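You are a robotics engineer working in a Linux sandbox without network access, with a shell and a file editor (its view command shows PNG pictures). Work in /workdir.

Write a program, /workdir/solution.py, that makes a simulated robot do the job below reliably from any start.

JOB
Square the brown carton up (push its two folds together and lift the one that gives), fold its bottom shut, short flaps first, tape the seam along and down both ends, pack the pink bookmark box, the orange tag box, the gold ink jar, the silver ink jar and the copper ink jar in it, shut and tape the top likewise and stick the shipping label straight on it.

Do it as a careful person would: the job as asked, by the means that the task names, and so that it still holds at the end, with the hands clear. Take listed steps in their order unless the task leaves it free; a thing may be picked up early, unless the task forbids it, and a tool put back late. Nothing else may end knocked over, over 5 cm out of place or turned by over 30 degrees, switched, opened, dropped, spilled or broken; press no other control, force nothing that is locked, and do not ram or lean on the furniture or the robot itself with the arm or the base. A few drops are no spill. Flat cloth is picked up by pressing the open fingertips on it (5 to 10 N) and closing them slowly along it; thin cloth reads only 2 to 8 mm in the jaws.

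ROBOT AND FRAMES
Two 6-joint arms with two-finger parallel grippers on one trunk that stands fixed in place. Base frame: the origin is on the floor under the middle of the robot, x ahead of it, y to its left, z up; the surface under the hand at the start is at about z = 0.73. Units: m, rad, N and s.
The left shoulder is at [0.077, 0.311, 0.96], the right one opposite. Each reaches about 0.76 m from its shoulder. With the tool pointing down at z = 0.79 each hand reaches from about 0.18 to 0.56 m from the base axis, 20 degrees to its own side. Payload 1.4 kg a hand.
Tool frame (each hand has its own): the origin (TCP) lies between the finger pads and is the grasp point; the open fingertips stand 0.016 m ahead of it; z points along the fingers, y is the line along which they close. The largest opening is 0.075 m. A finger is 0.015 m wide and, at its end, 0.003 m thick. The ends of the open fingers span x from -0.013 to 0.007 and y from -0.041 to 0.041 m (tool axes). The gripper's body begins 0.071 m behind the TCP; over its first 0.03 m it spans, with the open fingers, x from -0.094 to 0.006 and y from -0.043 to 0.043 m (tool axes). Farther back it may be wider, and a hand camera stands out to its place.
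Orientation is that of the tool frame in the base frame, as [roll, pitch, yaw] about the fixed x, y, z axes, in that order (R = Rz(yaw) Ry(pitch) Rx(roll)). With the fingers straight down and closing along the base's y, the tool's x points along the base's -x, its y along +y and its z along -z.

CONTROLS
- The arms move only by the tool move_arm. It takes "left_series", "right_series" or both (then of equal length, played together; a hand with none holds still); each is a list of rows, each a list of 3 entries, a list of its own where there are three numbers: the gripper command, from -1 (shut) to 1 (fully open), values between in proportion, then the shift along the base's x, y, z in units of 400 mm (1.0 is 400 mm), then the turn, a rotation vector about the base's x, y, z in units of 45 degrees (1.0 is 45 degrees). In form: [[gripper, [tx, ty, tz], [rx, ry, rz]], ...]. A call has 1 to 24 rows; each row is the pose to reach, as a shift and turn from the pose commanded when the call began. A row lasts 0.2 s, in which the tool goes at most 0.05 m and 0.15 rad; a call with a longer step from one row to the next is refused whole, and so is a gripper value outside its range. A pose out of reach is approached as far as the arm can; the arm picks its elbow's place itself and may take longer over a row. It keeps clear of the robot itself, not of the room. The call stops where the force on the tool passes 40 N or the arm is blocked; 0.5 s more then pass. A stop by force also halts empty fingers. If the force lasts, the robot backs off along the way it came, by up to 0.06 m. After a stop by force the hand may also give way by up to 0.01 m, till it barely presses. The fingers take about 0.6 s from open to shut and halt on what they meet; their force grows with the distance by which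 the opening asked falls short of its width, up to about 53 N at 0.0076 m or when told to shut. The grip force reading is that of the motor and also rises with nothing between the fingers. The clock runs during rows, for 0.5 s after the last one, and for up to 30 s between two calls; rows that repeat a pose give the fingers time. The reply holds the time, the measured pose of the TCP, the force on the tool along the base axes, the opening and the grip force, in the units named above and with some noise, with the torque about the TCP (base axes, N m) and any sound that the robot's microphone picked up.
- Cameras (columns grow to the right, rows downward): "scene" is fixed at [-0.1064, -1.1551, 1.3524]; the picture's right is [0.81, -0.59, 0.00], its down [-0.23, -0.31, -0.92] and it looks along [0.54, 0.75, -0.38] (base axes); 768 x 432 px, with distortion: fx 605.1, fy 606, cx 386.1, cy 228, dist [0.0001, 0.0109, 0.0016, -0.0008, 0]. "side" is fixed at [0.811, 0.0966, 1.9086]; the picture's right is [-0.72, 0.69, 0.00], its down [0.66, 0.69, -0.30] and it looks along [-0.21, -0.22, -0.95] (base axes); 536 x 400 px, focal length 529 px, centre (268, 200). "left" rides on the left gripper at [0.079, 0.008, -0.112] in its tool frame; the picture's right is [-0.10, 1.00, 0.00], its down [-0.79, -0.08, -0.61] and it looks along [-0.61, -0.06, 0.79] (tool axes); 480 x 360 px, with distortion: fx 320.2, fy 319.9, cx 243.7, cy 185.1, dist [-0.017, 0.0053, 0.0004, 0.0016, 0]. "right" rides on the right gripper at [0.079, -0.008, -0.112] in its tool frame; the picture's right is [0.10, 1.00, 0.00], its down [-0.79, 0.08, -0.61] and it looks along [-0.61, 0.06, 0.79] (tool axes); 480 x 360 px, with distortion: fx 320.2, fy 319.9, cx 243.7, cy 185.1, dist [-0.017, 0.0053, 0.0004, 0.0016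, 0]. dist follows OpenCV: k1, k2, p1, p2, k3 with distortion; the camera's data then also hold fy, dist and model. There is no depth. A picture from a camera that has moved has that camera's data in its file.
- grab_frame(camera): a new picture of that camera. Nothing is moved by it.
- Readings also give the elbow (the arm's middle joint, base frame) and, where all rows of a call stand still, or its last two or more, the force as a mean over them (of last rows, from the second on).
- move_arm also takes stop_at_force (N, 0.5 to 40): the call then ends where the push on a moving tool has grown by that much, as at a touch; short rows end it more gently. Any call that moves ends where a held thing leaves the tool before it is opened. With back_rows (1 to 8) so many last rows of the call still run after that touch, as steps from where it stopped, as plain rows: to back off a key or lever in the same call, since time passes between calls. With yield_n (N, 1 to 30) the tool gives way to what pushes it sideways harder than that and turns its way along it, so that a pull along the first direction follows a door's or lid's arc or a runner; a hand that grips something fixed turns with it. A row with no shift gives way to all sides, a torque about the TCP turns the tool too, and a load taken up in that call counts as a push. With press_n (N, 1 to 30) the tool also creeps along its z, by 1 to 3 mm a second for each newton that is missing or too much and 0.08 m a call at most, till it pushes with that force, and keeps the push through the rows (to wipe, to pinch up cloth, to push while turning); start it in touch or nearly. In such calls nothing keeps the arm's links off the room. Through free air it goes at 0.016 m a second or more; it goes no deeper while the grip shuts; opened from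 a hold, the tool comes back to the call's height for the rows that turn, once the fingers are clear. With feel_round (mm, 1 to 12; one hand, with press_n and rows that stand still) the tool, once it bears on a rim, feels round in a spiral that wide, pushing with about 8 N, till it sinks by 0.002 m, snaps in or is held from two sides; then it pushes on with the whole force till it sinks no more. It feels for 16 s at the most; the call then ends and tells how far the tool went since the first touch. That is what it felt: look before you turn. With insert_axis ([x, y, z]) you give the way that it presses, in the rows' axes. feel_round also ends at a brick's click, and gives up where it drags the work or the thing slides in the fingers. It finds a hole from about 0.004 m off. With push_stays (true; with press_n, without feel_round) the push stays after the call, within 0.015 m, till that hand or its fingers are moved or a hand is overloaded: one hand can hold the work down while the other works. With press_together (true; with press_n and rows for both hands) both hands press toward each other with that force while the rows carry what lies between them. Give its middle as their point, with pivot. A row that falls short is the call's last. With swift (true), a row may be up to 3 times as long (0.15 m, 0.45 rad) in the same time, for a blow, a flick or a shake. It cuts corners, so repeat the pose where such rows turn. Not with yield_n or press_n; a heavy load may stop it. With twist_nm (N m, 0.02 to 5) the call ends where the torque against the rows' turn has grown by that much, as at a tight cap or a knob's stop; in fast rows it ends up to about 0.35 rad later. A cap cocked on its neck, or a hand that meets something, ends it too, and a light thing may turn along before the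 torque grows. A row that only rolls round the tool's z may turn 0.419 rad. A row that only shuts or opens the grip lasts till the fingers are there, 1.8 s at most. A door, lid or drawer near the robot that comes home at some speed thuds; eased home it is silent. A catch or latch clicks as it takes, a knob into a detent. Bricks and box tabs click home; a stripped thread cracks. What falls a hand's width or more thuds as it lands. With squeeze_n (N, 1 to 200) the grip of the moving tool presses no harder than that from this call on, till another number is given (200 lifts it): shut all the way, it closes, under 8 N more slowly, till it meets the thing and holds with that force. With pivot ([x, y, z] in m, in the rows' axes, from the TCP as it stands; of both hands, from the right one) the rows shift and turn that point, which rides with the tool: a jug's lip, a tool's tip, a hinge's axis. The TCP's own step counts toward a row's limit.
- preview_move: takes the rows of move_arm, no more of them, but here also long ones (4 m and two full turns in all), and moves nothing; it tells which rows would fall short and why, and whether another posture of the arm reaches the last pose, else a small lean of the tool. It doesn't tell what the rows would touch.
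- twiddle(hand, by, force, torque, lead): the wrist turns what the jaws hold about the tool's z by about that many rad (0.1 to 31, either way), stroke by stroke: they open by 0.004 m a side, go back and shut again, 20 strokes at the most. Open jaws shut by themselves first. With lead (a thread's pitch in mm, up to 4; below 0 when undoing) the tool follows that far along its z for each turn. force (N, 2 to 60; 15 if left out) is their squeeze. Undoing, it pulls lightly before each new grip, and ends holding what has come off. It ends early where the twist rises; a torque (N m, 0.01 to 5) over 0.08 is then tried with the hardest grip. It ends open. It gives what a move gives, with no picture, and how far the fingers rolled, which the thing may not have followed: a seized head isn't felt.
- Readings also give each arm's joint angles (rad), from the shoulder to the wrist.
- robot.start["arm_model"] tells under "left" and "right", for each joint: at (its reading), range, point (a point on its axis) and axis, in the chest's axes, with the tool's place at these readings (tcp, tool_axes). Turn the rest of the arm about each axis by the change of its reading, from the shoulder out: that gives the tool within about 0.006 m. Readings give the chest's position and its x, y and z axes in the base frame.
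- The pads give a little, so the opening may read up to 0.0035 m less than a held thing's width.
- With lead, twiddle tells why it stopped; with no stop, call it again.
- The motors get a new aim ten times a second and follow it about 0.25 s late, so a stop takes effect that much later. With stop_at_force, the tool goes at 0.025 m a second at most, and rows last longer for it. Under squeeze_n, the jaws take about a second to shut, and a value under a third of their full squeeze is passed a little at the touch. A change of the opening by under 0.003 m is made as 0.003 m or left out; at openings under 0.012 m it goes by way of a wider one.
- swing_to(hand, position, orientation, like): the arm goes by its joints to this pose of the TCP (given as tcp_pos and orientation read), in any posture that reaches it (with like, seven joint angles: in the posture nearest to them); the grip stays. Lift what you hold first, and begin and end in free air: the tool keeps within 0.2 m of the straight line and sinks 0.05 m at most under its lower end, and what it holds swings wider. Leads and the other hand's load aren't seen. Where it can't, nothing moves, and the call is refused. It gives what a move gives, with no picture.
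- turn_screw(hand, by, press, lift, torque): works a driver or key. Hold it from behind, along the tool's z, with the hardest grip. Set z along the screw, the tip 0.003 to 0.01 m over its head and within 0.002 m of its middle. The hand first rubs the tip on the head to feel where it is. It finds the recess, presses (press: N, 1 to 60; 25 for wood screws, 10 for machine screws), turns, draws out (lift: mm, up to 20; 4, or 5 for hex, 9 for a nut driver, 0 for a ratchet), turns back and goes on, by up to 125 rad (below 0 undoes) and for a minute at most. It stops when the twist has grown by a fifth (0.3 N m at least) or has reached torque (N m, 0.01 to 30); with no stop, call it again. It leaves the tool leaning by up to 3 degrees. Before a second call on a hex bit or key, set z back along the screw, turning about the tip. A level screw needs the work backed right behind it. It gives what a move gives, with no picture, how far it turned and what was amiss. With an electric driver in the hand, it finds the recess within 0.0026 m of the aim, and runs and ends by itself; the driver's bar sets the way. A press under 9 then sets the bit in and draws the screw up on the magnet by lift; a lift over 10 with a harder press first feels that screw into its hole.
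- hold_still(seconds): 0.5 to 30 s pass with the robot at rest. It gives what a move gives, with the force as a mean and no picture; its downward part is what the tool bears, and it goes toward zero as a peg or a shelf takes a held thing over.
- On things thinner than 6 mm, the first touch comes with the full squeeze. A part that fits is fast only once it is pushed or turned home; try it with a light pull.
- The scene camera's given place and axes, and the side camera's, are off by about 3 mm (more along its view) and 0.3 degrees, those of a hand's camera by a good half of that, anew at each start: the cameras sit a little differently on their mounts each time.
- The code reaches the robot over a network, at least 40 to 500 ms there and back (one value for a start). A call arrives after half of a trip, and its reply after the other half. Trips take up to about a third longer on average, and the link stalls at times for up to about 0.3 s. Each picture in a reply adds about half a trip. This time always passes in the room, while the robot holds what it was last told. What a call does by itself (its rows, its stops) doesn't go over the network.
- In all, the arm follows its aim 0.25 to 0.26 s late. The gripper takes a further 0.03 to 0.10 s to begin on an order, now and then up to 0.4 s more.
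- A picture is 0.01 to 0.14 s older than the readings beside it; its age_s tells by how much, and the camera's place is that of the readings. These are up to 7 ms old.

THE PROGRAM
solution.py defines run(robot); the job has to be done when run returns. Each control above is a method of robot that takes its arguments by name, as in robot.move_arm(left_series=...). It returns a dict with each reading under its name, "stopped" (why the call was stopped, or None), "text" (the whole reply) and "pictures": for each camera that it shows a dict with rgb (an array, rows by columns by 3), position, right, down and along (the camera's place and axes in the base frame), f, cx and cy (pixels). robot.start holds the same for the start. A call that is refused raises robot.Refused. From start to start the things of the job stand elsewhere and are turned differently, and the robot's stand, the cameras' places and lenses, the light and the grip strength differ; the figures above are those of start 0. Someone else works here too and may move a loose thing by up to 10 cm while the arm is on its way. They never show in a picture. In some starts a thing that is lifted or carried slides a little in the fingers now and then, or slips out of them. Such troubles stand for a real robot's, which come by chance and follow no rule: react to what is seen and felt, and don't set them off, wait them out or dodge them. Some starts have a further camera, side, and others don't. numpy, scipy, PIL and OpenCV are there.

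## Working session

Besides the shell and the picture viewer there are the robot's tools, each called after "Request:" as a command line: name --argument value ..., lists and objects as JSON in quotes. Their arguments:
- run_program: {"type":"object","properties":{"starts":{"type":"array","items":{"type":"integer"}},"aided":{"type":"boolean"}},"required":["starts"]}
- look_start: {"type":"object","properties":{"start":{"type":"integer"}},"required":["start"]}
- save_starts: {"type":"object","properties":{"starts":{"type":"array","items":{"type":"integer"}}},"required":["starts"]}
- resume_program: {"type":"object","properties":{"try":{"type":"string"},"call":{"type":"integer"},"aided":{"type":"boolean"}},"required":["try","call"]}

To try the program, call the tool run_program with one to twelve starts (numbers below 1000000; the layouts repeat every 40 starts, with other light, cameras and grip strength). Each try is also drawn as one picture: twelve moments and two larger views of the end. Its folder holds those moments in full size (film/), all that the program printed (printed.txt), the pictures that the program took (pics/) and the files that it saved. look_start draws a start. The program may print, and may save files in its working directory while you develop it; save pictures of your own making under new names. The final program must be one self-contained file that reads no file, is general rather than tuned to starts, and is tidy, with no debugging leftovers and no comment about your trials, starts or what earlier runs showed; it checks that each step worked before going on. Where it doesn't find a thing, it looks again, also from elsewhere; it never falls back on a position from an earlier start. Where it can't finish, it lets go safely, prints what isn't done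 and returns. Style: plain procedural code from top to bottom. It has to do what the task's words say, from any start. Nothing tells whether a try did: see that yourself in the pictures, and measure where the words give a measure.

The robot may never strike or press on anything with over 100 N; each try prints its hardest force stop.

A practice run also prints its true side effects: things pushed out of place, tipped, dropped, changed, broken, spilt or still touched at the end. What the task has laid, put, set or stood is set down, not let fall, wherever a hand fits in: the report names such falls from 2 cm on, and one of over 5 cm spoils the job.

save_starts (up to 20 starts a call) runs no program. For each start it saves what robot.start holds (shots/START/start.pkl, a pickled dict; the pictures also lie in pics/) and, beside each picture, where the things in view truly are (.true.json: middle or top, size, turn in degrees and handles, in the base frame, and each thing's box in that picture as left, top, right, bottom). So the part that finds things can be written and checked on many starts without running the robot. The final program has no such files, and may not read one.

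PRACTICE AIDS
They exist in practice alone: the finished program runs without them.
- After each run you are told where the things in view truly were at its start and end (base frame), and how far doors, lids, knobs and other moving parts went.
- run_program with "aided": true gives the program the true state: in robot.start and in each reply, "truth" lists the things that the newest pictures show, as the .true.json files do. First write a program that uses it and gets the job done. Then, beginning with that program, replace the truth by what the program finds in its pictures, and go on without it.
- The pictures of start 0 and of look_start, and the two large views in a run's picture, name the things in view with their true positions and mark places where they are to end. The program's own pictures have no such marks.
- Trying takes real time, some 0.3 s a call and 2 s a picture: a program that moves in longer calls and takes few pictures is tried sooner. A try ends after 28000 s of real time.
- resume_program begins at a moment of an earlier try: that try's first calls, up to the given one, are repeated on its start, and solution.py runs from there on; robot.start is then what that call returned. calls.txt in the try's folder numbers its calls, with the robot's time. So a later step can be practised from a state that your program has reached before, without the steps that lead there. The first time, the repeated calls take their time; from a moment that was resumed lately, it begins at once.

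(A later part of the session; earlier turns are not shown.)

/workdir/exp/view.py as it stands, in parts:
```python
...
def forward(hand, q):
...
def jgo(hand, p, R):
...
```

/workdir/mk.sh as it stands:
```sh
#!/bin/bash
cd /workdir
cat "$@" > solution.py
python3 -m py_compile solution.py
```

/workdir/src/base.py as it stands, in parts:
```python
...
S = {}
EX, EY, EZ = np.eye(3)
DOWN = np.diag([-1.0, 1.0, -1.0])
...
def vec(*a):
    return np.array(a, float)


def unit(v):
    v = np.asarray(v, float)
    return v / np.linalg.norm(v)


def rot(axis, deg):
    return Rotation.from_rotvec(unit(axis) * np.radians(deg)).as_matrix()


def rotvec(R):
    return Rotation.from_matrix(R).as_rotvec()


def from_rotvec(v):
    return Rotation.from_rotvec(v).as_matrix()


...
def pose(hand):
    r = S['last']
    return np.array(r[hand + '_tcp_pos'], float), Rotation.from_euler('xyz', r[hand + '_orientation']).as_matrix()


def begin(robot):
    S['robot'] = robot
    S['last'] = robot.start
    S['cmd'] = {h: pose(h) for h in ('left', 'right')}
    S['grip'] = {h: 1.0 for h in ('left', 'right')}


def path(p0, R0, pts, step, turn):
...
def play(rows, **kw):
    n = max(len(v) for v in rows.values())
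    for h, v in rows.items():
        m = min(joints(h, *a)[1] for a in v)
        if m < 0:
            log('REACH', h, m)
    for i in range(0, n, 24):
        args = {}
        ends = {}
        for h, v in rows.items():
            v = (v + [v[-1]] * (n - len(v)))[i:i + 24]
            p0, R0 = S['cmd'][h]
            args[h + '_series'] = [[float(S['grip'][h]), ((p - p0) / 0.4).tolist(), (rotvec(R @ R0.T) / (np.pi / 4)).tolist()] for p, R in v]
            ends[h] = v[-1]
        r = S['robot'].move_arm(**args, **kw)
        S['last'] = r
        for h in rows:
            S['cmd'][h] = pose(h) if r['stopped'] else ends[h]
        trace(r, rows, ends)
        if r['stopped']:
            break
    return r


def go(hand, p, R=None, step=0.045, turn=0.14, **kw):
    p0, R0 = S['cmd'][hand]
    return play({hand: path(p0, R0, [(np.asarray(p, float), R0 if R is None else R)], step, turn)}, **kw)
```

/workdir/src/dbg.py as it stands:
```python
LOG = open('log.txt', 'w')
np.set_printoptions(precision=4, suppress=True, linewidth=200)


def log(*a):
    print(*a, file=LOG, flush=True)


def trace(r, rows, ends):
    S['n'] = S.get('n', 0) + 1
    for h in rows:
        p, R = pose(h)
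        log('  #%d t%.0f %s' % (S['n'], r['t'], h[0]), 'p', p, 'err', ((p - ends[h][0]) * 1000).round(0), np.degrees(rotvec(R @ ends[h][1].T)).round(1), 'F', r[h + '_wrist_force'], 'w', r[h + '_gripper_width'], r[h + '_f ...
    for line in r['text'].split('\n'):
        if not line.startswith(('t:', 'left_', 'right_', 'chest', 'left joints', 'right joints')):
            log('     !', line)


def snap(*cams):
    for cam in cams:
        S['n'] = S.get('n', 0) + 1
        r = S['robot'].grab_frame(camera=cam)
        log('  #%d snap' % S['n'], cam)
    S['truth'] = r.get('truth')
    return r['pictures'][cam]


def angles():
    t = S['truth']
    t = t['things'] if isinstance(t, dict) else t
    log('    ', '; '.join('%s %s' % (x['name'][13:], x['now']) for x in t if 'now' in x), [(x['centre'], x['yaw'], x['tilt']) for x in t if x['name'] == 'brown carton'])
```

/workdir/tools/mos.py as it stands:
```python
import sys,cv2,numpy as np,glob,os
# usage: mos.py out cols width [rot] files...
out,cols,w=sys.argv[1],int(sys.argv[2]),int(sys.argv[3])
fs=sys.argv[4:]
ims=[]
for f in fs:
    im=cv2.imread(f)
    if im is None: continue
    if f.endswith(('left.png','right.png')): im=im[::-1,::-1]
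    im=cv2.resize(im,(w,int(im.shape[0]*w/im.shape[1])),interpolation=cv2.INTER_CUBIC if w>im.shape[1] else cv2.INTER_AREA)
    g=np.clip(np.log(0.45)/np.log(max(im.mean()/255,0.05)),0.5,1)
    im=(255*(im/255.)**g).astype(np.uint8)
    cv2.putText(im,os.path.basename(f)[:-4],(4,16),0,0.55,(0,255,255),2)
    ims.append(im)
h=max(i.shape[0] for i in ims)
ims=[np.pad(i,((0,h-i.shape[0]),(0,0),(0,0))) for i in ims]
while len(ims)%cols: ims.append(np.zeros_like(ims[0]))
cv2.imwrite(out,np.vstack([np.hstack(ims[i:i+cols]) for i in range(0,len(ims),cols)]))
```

View /workdir/v/a.png

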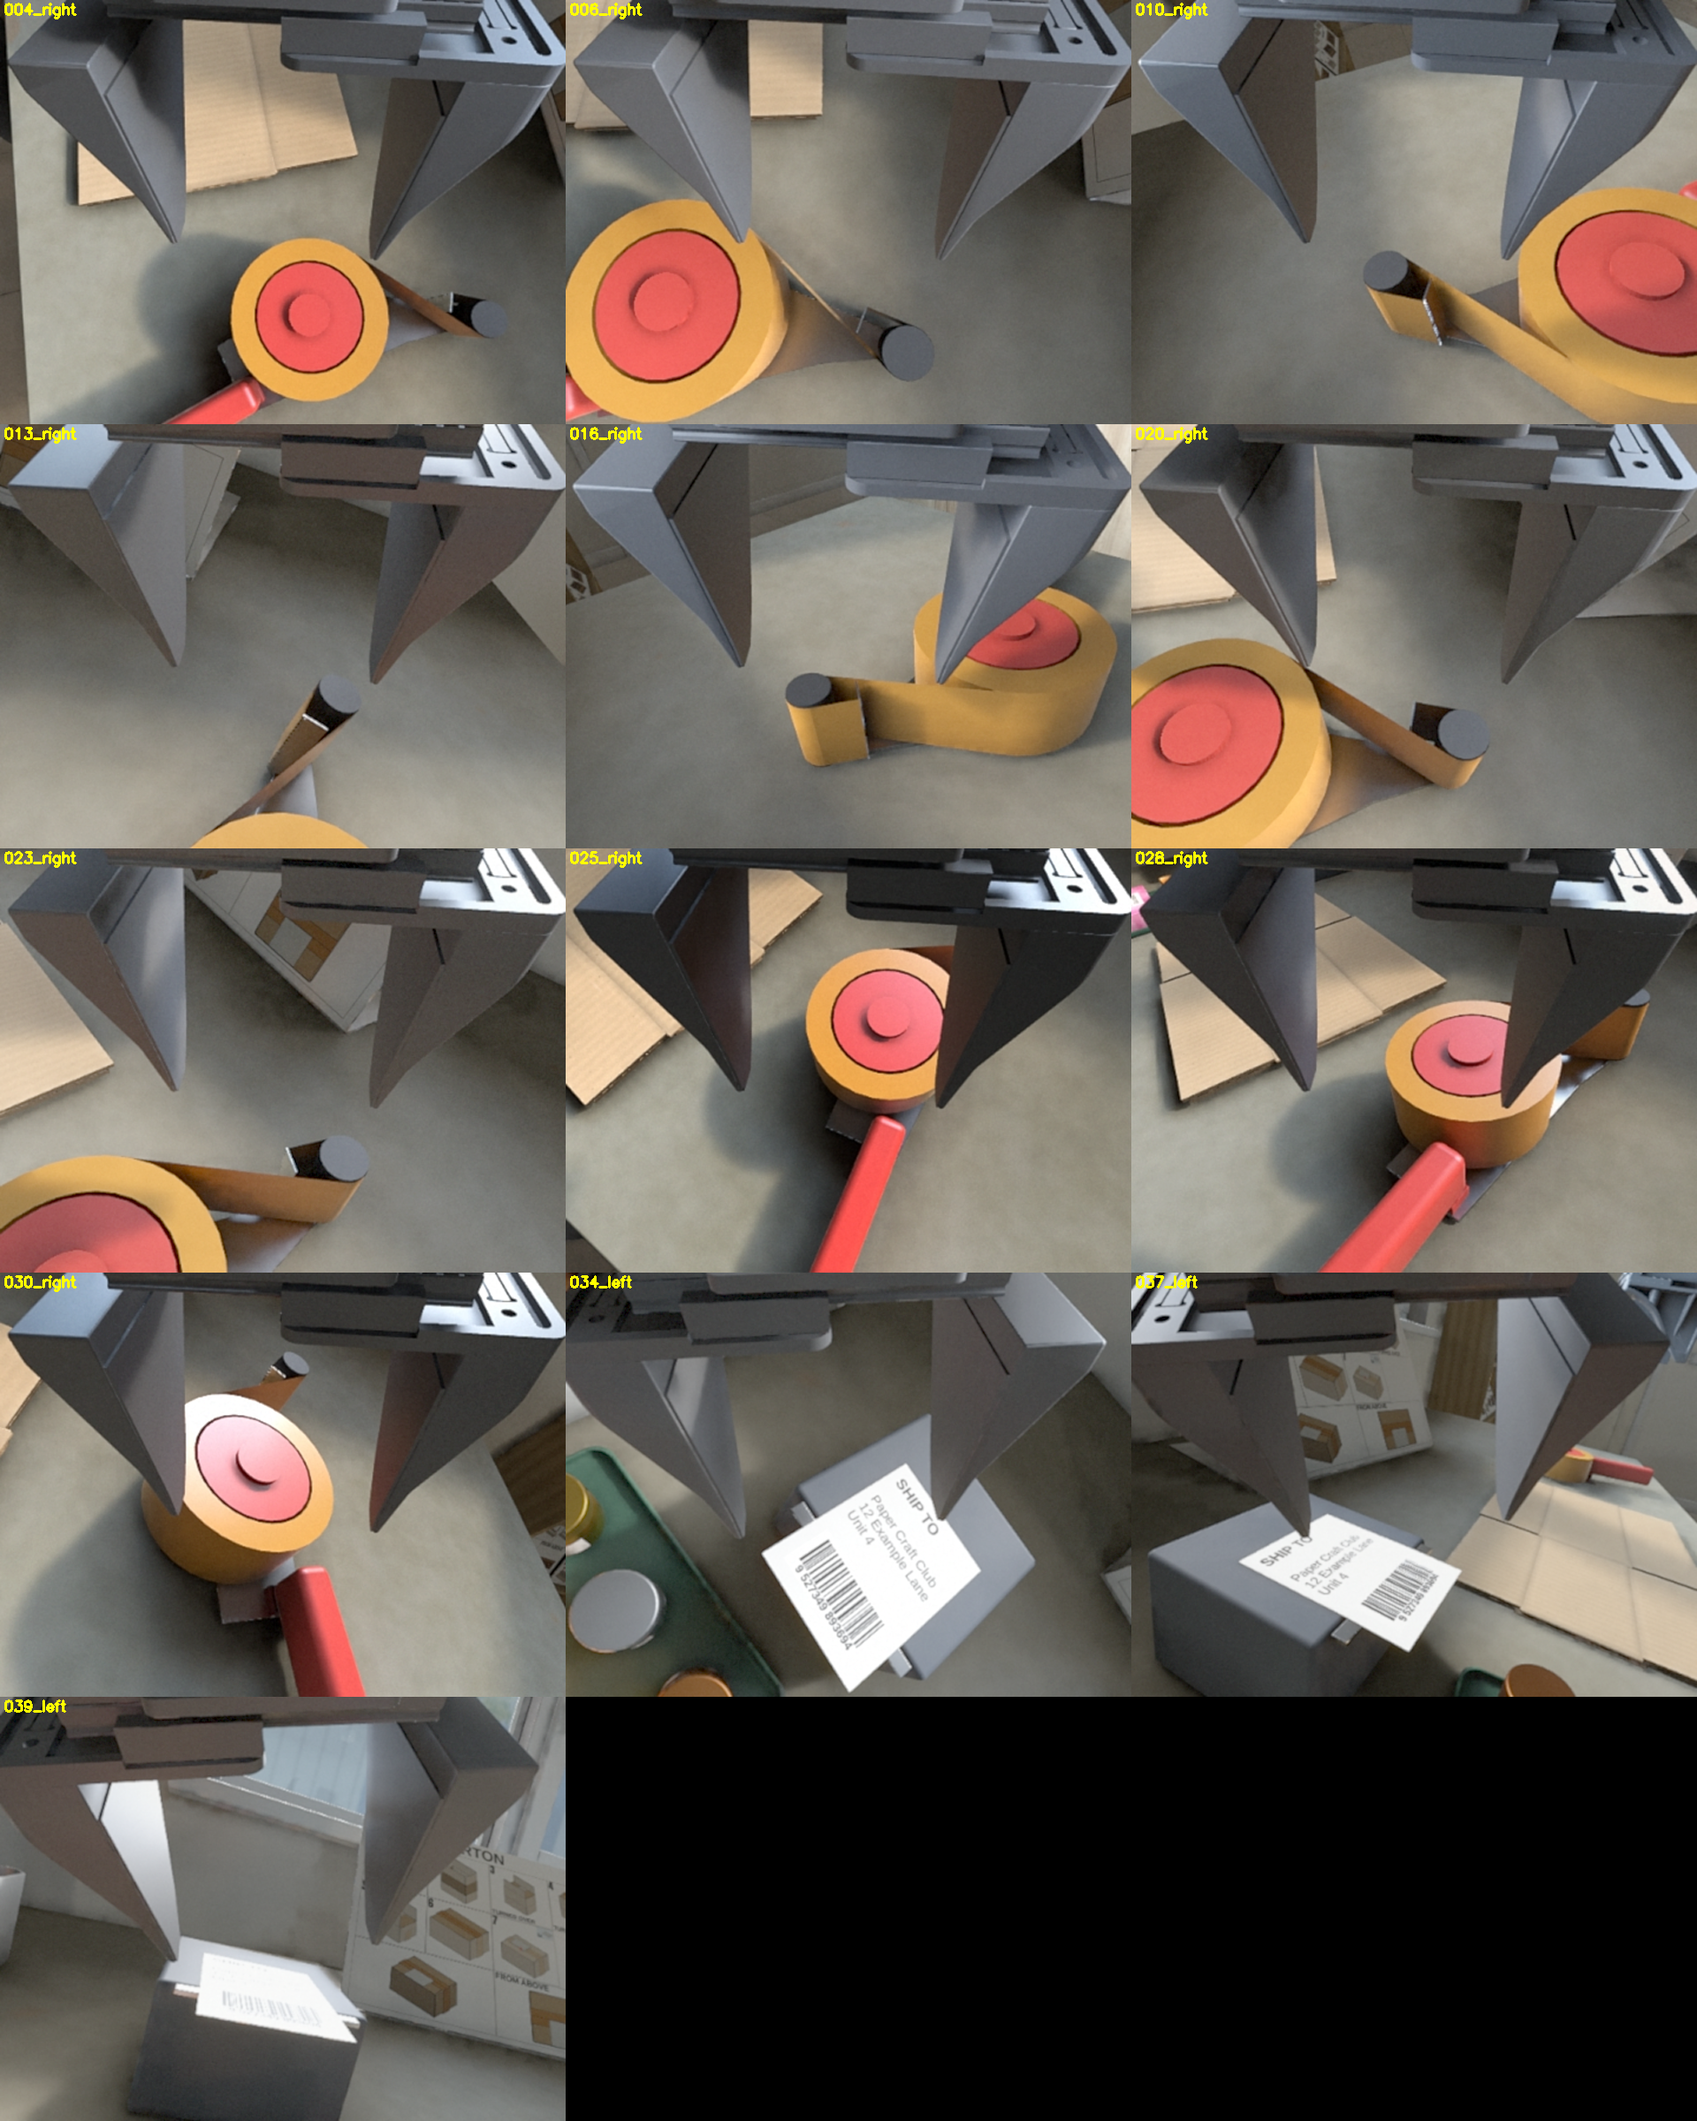

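```bash
cd /workdir; cat >> exp/view.py <<'E'
def truth():
    t = S['last'].get('truth') or S.get('truth')
    t = t['things'] if isinstance(t, dict) else t
    return {x['name']: x for x in t}


def state(tag=''):
    t = truth()
    log('    ', tag, '; '.join('%s %s' % (n[13:].replace(' flap', '').replace('bottom', 'b').replace('top', 't'), x['now']) for n, x in sorted(t.items()) if 'now' in x), [(x['centre'], x['yaw'], x['tilt']) for n, x in t.items() if n == 'brown carton'])


def settle(hand, p, R, n=3, tol=0.0015):
    for k in range(n):
        q, Q = pose(hand)
        if np.linalg.norm(p - q) < tol:
            break
        c, C = S['cmd'][hand]
        go(hand, c + (p - q) * 0.8, from_rotvec(rotvec(R @ Q.T) * 0.8) @ C)


def both(lp, rp, step=0.03, turn=0.12, **kw):
    a = path(*S['cmd']['left'], lp, step, turn)
    b = path(*S['cmd']['right'], rp, step, turn)
    return play({'left': a, 'right': b}, **kw)


TIP = vec(-0.003, 0, 0.016)


def tip(p, R):
    return np.asarray(p, float) - R @ TIP, R


E
cat > exp/e4.py <<'E'
def run(robot):
    begin(robot)
    t = truth()['brown carton']
    c = vec(*t['centre'][:2], 0.73)
    W = rot(EZ, t['yaw'] + 90)
    u = W @ -EY
    A, B = c - 0.11 * u, c + 0.11 * u
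    S['grip'] = {'left': -1, 'right': -1}
    RL = W @ rot(EX, -45) @ DOWN
    RR = W @ rot(EX, 45) @ DOWN
    both([tip(A - 0.015 * u + 0.12 * EZ, RL)], [tip(B + 0.18 * u + 0.12 * EZ, RR)], 0.045)
    both([tip(A - 0.015 * u + 0.015 * EZ, RL)], [tip(B + 0.18 * u + 0.015 * EZ, RR)])
    settle('left', *tip(A - 0.015 * u + 0.015 * EZ, RL))
    settle('right', *tip(B + 0.18 * u + 0.015 * EZ, RR))
    snap('left', 'right', 'scene', 'side')
    for k in range(4):
        play({h: [(S['cmd'][h][0] - 0.007 * EZ, S['cmd'][h][1])] for h in ('left', 'right')})
    snap('left', 'right')
    ol = S['cmd']['left'][0] - tip(A - 0.015 * u, RL)[0]
    orr = S['cmd']['right'][0] - tip(B + 0.18 * u, RR)[0]
    both([tip(A + 0.008 * u + ol, RL)], [tip(B + 0.135 * u + orr, RR)], 0.01)
    snap('left', 'right', 'scene')
    state()
    for a in (10, 20, 40, 60, 80, 90, 100, 110, 120):
        s, co = np.sin(np.radians(a)), np.cos(np.radians(a))
        go('right', *tip(B + 0.13 * (co * u + s * EZ), RR), step=0.015)
        state(a)
        if a in (20, 60, 90, 120):
            snap('scene')
    snap('left', 'right')
    go('right', *tip(B + 0.06 * u + 0.14 * EZ, RR), step=0.015)
    state('released')
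    snap('scene', 'right')
    S['last'] = robot.hold_still(seconds=10)
    state('10s')
E
./mk.sh src/base.py src/dbg.py exp/view.py exp/e4.py
cat > last.sh <<'E'
#!/bin/bash
# last.sh [cols] [width] [grep pattern]
cd /workdir; d=$(ls -d runs/* | tail -1); echo $d
python3 tools/mos.py v/a.png ${1:-4} ${2:-480} $(ls $d/pics/*png | grep -v /000_ | grep -E "${3:-.}")
E
chmod +x last.sh
```

```text
(no output)
```

Request:
run_program --starts '[37]' --aided true

```text
start 37: the program ran to its end; ended at 39 s after 41 calls; force stops 0; side effects: order tray was pushed out of place; box orange is still touched; picture: runs/006_start37/film.png
truly, at the start (base frame, m): brown carton middle [0.46, -0.155, 0.732], turned -90.0 degrees; pink bookmark box middle [0.385, 0.105, 0.746], turned -90.0 degrees; brown carton inside top [0.415, -0.155, 0.808], turned -90.0 degrees; orange tag box middle [0.47, 0.105, 0.75], turned -90.0 degrees; gold ink jar middle [0.548, 0.169, 0.754], turned -90.0 degrees; silver ink jar middle [0.548, 0.105, 0.754], turned -90.0 degrees; copper ink jar middle [0.548, 0.041, 0.754], turned -90.0 degrees; shipping label middle [0.677, 0.04, 0.805], turned -90.0 degrees; brown carton left bottom flap middle [0.375, -0.12, 0.738], turned to 0.0 degrees (shut 90.0, open 0.0); brown carton front bottom flap middle [0.371, -0.155, 0.732], turned to 0.0 degrees (shut 90.0, open 0.0); brown carton left wall middle [0.46, -0.12, 0.738], turned to 2.0 degrees (shut 90.0, open 0.0); brown carton back bottom flap middle [0.371, -0.305, 0.741], turned to 0.0 degrees (shut 90.0, open 0.0); brown carton right bottom flap middle [0.375, -0.34, 0.734], turned to -0.0 degrees (shut 90.0, open 0.0); brown carton back wall middle [0.46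, -0.305, 0.741], turned to 178.0 degrees (shut 90.0, open 0.0); brown carton left top flap middle [0.545, -0.12, 0.738], turned to 0.0 degrees (shut 90.0, open 0.0); brown carton right wall middle [0.46, -0.34, 0.734], turned to 2.0 degrees (shut 90.0, open 0.0)
truly, at the end (base frame, m): pink bookmark box middle [0.413, 0.028, 0.746], turned -88.0 degrees; brown carton inside top [0.418, -0.182, 0.808], turned -88.0 degrees; orange tag box middle [0.518, -0.01, 0.75], turned -84.0 degrees; silver ink jar middle [0.576, 0.033, 0.754], turned -88.0 degrees; copper ink jar middle [0.578, -0.031, 0.754], turned -88.0 degrees; shipping label middle [0.677, 0.04, 0.805], turned -90.0 degrees; order tray middle [0.493, 0.03, 0.735], turned -88.0 degrees; brown carton left wall middle [0.462, -0.146, 0.738], turned to 2.0 degrees (shut 90.0, open 0.0); brown carton left top flap middle [0.547, -0.144, 0.738], turned to 0.0 degrees (shut 90.0, open 0.0); brown carton left bottom flap middle [0.377, -0.148, 0.738], turned to 0.0 degrees (shut 90.0, open 0.0); brown carton front top flap middle [0.551, -0.179, 0.732], turned to 0.0 degrees (shut 90.0, open 0.0); brown carton front bottom flap middle [0.374, -0.184, 0.732], turned to 0.0 degrees (shut 90.0, open 0.0); brown carton back bottom flap middle [0.378, -0.333, 0.741], turned to 0.0 degrees (shut 90.0, open 0.0); brown carton back wall middle [0.467, -0.331, 0.741], turned to 178.0 degrees (shut 90.0, open 0.0); brown carton right bottom flap middle [0.383, -0.368, 0.734], turned to 0.1 degrees (shut 90.0, open 0.0); brown carton right wall middle [0.468, -0.366, 0.734], turned to 2.0 degrees (shut 90.0, open 0.0)
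truly, parts that move: brown carton left bottom flap turns from 90 (shut) to 0 (open) degrees: 0 at the start, 0 to 0 on the way, 0 at the end; brown carton front bottom flap turns from 90 (shut) to 0 (open) degrees: 0 at the start, 0 to 0 on the way, 0 at the end; brown carton left wall turns from 90 (shut) to 0 (open) degrees: 2 at the start, 2 to 2 on the way, 2 at the end; brown carton back bottom flap turns from 90 (shut) to 0 (open) degrees: 0 at the start, 0 to 0 on the way, 0 at the end; brown carton right bottom flap turns from 90 (shut) to 0 (open) degrees: -0 at the start, -0 to 0.1 on the way, 0.1 at the end; brown carton back wall turns from 90 (shut) to 0 (open) degrees: 178 at the start, 178 to 178 on the way, 178 at the end; brown carton left top flap turns from 90 (shut) to 0 (open) degrees: 0 at the start, 0 to 0 on the way, 0 at the end; brown carton right wall turns from 90 (shut) to 0 (open) degrees: 2 at the start, 2 to 2 on the way, 2 at the end
```

```bash
cd /workdir; ./last.sh 4 480; d=$(ls -d runs/* | tail -1); grep -v snap $d/log.txt | cut -c1-170
```

```text
runs/006_start37
REACH right -0.43785875184992396
  #1 t2 l p [0.3865 0.1442 0.9042] err [-70. 163.  43.] [17.3  0.5 -1. ] F [-4.6, 0.7, -0.4] w 0.0 44.7 
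  #1 t2 r p [ 0.4255 -0.4039  0.8845] err [-32.  52.  23.] [-9.6  0.  -0.8] F [-4.6, 2.8, -0.3] w 0.0 44.4 
     ! right hand out of reach, approached as far as the arm can: row 8 (row 8: joint 4 at its end (1 is at the shoulder); short by 0.023 m and 0.052 rad)
REACH right -0.3895409360086912
  #2 t4 l p [0.3924 0.1413 0.8062] err [-65. 160.  50.] [16.5  0.2 -0. ] F [-0.2, -0.2, 0.7] w 0.0 44.7 
  #2 t4 r p [ 0.4273 -0.4061  0.7919] err [-30.  50.  36.] [-8.5  0.2 -0.3] F [-0.2, 0.0, -0.3] w 0.0 44.3 
REACH left -0.18668272123976826
  #3 t5 l p [0.4471 0.0157 0.7759] err [-62. 162.  59.] [15.5 -0.3  0.1] F [-3.2, 4.6, 5.3] w 0.0 44.7 
REACH left -0.3622215727821748
  #4 t6 l p [ 0.4595 -0.0181  0.7758] err [-57. 156.  75.] [12.5 -0.8 -0.3] F [-3.8, 4.2, 7.6] w 0.0 44.8 
REACH left -0.3958245866078226
  #5 t6 l p [ 0.4613 -0.0214  0.7743] err [-53. 153.  89.] [ 9.8 -0.6 -0.6] F [-5.5, 5.7, 11.2] w 0.0 45.2 
REACH right -0.8139202829347981
  #6 t7 r p [ 0.4509 -0.4377  0.7652] err [-28.  58.  36.] [-11.4  -2.4  -0.5] F [-5.5, 4.1, 1.8] w 0.0 44.4 
     ! right hand out of reach, approached as far as the arm can: row 2 (row 2: joint 4 at its end (1 is at the shoulder); short by 0.013 m and 0.035 rad)
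REACH right -1.0539922109623343
  #7 t8 r p [ 0.4543 -0.4398  0.7624] err [-29.  70.  40.] [-15.2  -4.7  -0.3] F [-3.9, 3.9, 0.6] w 0.0 45.3 
     ! right hand out of reach, approached as far as the arm can: row 1 (row 1: joint 4 at its end (1 is at the shoulder); short by 0.018 m and 0.07 rad)
REACH right -1.2803206146709387
  #8 t9 r p [ 0.4543 -0.4399  0.7624] err [-32.  83.  45.] [-19.   -6.8  -0.1] F [-4.6, 4.2, 0.5] w 0.0 44.4 
     ! right hand out of reach, approached as far as the arm can: row 1 (row 1: joint 4 at its end (1 is at the shoulder); short by 0.013 m and 0.07 rad)
REACH left -0.4100681276489865
REACH right -1.292423785904675
  #13 t10 l p [ 0.4623 -0.0239  0.7736] err [-52. 151.  95.] [ 9.  -0.4 -0.7] F [-4.7, 7.7, 12.5] w 0.0 44.6 
  #13 t10 r p [ 0.4539 -0.4397  0.7609] err [-32.  84.  51.] [-18.9  -6.7  -0. ] F [-1.8, 0.7, 1.9] w 0.0 44.7 
REACH left -0.42504761659104695
REACH right -1.3052629050393074
  #14 t11 l p [ 0.4629 -0.0264  0.773 ] err [-52. 148. 102.] [ 8.  -0.3 -1. ] F [-4.6, 5.8, 15.5] w 0.0 44.8 
  #14 t11 r p [ 0.454  -0.4391  0.7601] err [-32.  84.  57.] [-18.7  -6.8  -0.1] F [-3.4, 2.3, 4.0] w 0.0 44.8 
REACH left -0.44076305343400335
REACH right -1.3188379720748373
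  #15 t12 l p [ 0.4635 -0.0284  0.7724] err [-51. 146. 108.] [ 7.  -0.4 -1.5] F [-4.6, 6.7, 15.6] w 0.0 44.5 
  #15 t12 r p [ 0.4544 -0.438   0.7591] err [-31.  85.  63.] [-18.2  -6.9  -0.2] F [-6.9, 2.7, 7.6] w 0.0 44.7 
REACH left -0.45721443817785656
REACH right -1.3331489870112625
  #16 t12 l p [ 0.4644 -0.0309  0.7719] err [-50. 144. 115.] [ 5.9 -0.5 -1.8] F [-4.3, 7.2, 17.2] w 0.0 44.6 
  #16 t12 r p [ 0.4553 -0.4373  0.7585] err [-31.  86.  69.] [-17.6  -7.4  -0.5] F [-8.0, 5.6, 9.8] w 0.0 44.7 
REACH left -0.6883961857809934
REACH right -1.1904912055112322
  #19 t14 l p [ 0.4741 -0.058   0.7732] err [-41. 140. 116.] [ 4.5 -1.7 -0.3] F [-3.8, 6.4, 16.1] w 0.0 44.4 
  #19 t14 r p [ 0.4524 -0.4121  0.7505] err [-33.  66.  61.] [-17.8  -6.9  -1.8] F [3.0, -7.7, 8.8] w 0.0 44.4 
      back b 0.0; back t 0.0; back wall 178.0; front t 0.0; left b 0.0; left t 0.0; left wall 2.0; right b 0.0; right wall 2.0 []
REACH right -0.5640367261025371
  #23 t16 r p [ 0.4122 -0.3182  0.7979] err [-45.  86.  34.] [-17.1  -3.    0.3] F [4.0, -2.0, -0.7] w 0.0 44.6 
     10 back b 0.0; back t 0.0; back wall 178.0; left b -0.0; left t 0.0; left wall 2.0; right b 0.1; right wall 2.0 [([0.462, -0.179, 0.732], -89.0, 0)]
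  #24 t18 r p [ 0.4121 -0.3145  0.8158] err [-45.  84.  30.] [-17.3  -3.3  -0.2] F [0.7, -0.8, -1.5] w 0.0 44.4 
     20 back b 0.0; back wall 178.0; front t 0.0; left b -0.0; left t 0.0; left wall 2.0; right b 0.1; right wall 2.0 [([0.462, -0.179, 0.732], -89.0, 0)]
  #26 t19 r p [ 0.4095 -0.291   0.8531] err [-48.  85.  28.] [-17.2  -2.6   0.1] F [-0.4, -0.3, -2.5] w 0.0 44.2 
     40 back b 0.0; back wall 178.0; front t 0.0; left b -0.0; left t 0.0; left wall 2.0; right b 0.1; right wall 2.0 [([0.462, -0.179, 0.732], -88.0, 0)]
  #27 t20 r p [ 0.4093 -0.2557  0.8808] err [-48.  86.  27.] [-17.3  -2.6   0.2] F [-0.3, 0.2, -2.1] w 0.0 45.2 
     60 back b 0.0; back wall 178.0; front b 0.0; front t 0.0; left b -0.0; left t 0.0; left wall 2.0; right b 0.1 [([0.462, -0.18, 0.732], -88.0, 0)]
  #29 t22 r p [ 0.4071 -0.2138  0.8951] err [-50.  85.  26.] [-17.1  -1.7   0.4] F [0.5, 0.2, -1.8] w 0.0 44.7 
     80 back b 0.0; back wall 178.0; front b 0.0; front t 0.0; left b -0.0; left t 0.0; left wall 2.0; right b 0.1 [([0.462, -0.18, 0.732], -88.0, 0)]
  #30 t23 r p [ 0.4056 -0.1893  0.8979] err [-51.  87.  27.] [-16.9  -1.1   0.6] F [0.4, 0.1, -0.7] w 0.0 44.6 
     90 back b 0.0; back wall 178.0; front b 0.0; front t 0.0; left b -0.0; left t 0.0; left wall 2.0; right b 0.1 [([0.462, -0.18, 0.732], -88.0, 0)]
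  #32 t24 r p [ 0.4067 -0.1661  0.8985] err [-50.  88.  29.] [-16.7  -1.3   0.5] F [0.6, 0.0, -0.9] w 0.0 44.6 
     100 back b 0.0; back wall 178.0; front b 0.0; front t 0.0; left b -0.0; left t 0.0; left wall 2.0 [([0.462, -0.18, 0.732], -88.0, 0)]
  #33 t25 r p [ 0.4089 -0.1422  0.8987] err [-48.  90.  35.] [-16.2  -2.3   0.5] F [1.2, -0.4, -0.2] w 0.0 44.4 
     110 back b 0.0; back wall 178.0; front b 0.0; front t 0.0; left b -0.0; left t 0.0; left wall 2.0 [([0.462, -0.18, 0.732], -88.0, 0)]
  #34 t26 r p [ 0.4131 -0.1213  0.8986] err [-44.  90.  45.] [-15.7  -3.9   0.2] F [1.5, -1.0, 1.5] w 0.0 44.8 
     120 back b 0.0; back wall 178.0; front b 0.0; front t 0.0; left b -0.0; left t 0.0; left wall 2.0 [([0.462, -0.18, 0.732], -88.0, 0)]
  #38 t28 r p [ 0.4119 -0.2457  0.9104] err [-45.  91.  29.] [-17.6  -2.4  -0.8] F [-1.9, 0.6, -1.6] w 0.0 45.0 
     released back b 0.0; back wall 178.0; front b 0.0; front t 0.0; left b 0.0; left t 0.0; left wall 2.0 [([0.462, -0.18, 0.732], -88.0, 0)]
     10s back b 0.0; back wall 178.0; front b 0.0; front t 0.0; left b 0.0; left t 0.0; left wall 2.0; right b 0.1; right wall 2.0 []
```

View /workdir/v/a.png

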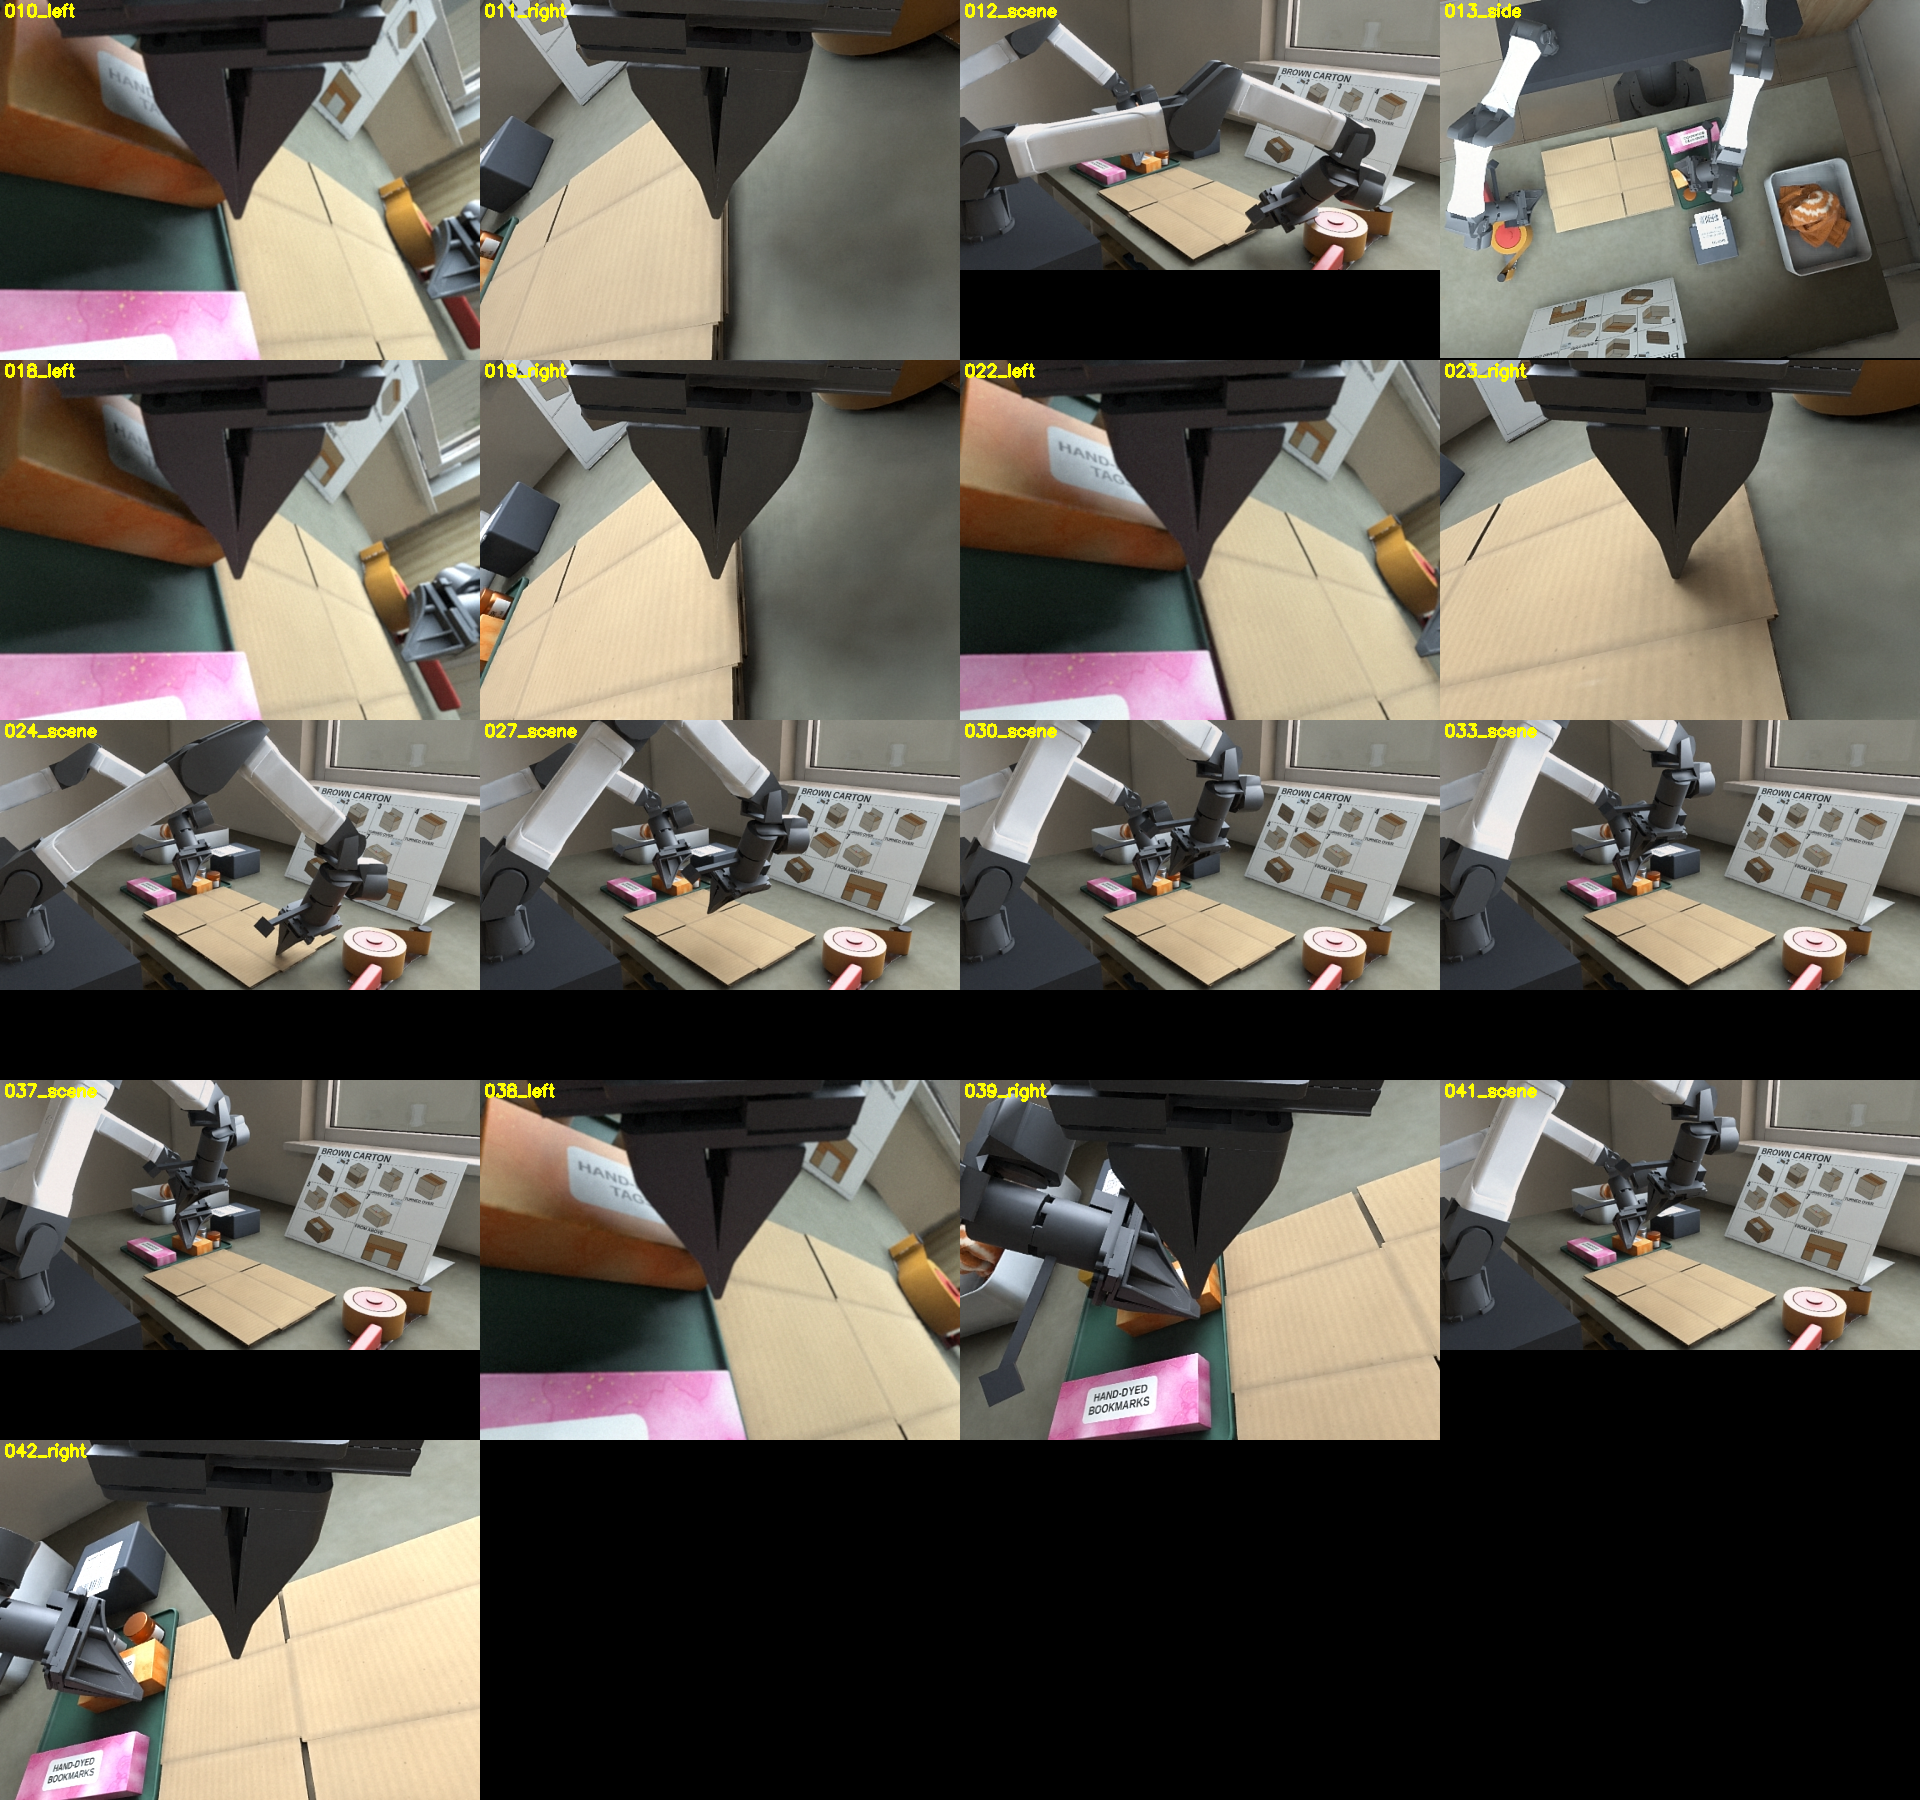

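```bash
cd /workdir; python3 - <<'E'
s=open('src/base.py').read()
s=s.replace("""        if m < 0:
            log('REACH', h, m)
""","""        if m < 0.01:
            raise RuntimeError('out of reach %s %.3f' % (h, m))
""")
s=s.replace("""            S['cmd'][h] = pose(h) if r['stopped'] else ends[h]
        trace(r, rows, ends)
        if r['stopped']:
""","""            S['cmd'][h] = pose(h) if r['stopped'] or 'out of reach' in r['text'] else ends[h]
        trace(r, rows, ends)
        if r['stopped'] or 'out of reach' in r['text']:
""")
open('src/base.py','w').write(s)
s=open('src/dbg.py').read()
s=s.replace("LOG = open","import pickle\nREC = open('rec.pkl', 'wb')\nLOG = open")
s=s.replace("""    for h in rows:
        p, R = pose(h)
""","""    pickle.dump(('move', S['n'], {k: v for k, v in r.items() if k != 'pictures'}, dict(S['cmd']), rows), REC)
    REC.flush()
    for h in rows:
        p, R = pose(h)
""")
s=s.replace("""        log('  #%d snap' % S['n'], cam)
""","""        log('  #%d snap' % S['n'], cam)
        pickle.dump(('snap', S['n'], cam, r['pictures'][cam], {k: v for k, v in S['last'].items() if k != 'pictures'}, r.get('truth'), dict(S['cmd'])), REC)
        REC.flush()
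""")
open('src/dbg.py','w').write(s)
E
cat > exp/e5.py <<'E'
def run(robot):
    begin(robot)
    rng = np.random.default_rng(1)
    c = vec(0.46, -0.23, 0.735)
    S['grip'] = {'left': -1, 'right': -1}
    snap('scene', 'side')
    for hand in ('right', 'left'):
        k = 0
        while k < 22:
            q = rng.uniform([-1.2, -0.3, 0.4, -0.3, -0.9, -1.6], [0.8, 1.3, 2.2, 1.4, 0.9, 1.6])
            p, R = forward(hand, q)
            cam = p + R @ vec(0.079, 0, -0.112)
            d = R @ unit(vec(-0.61, 0, 0.79) + 0.2 * vec(0.79, 0, 0.61))
            if p[2] < 0.88 or cam[2] < 0.93 or p[0] < 0.25 or p[0] > 0.65 or cam[0] < 0.2 or d[2] > -0.6 or p[2] > 1.1:
                continue
            hit = cam + d * (0.735 - cam[2]) / d[2]
            if np.linalg.norm(hit - c - (0.06 * EY if hand == 'left' else 0)) > 0.08 or (hand == 'right' and p[1] > 0.0):
                continue
            jgo(hand, p, R)
            S['last'] = robot.hold_still(seconds=0.5)
            snap(hand)
            k += 1
        jgo(hand, vec(0.3, -0.55 if hand == 'right' else 0.45, 0.97), rot(EY, -10) @ DOWN)
E
./mk.sh src/base.py src/dbg.py exp/view.py exp/e5.py
```

```text
(no output)
```

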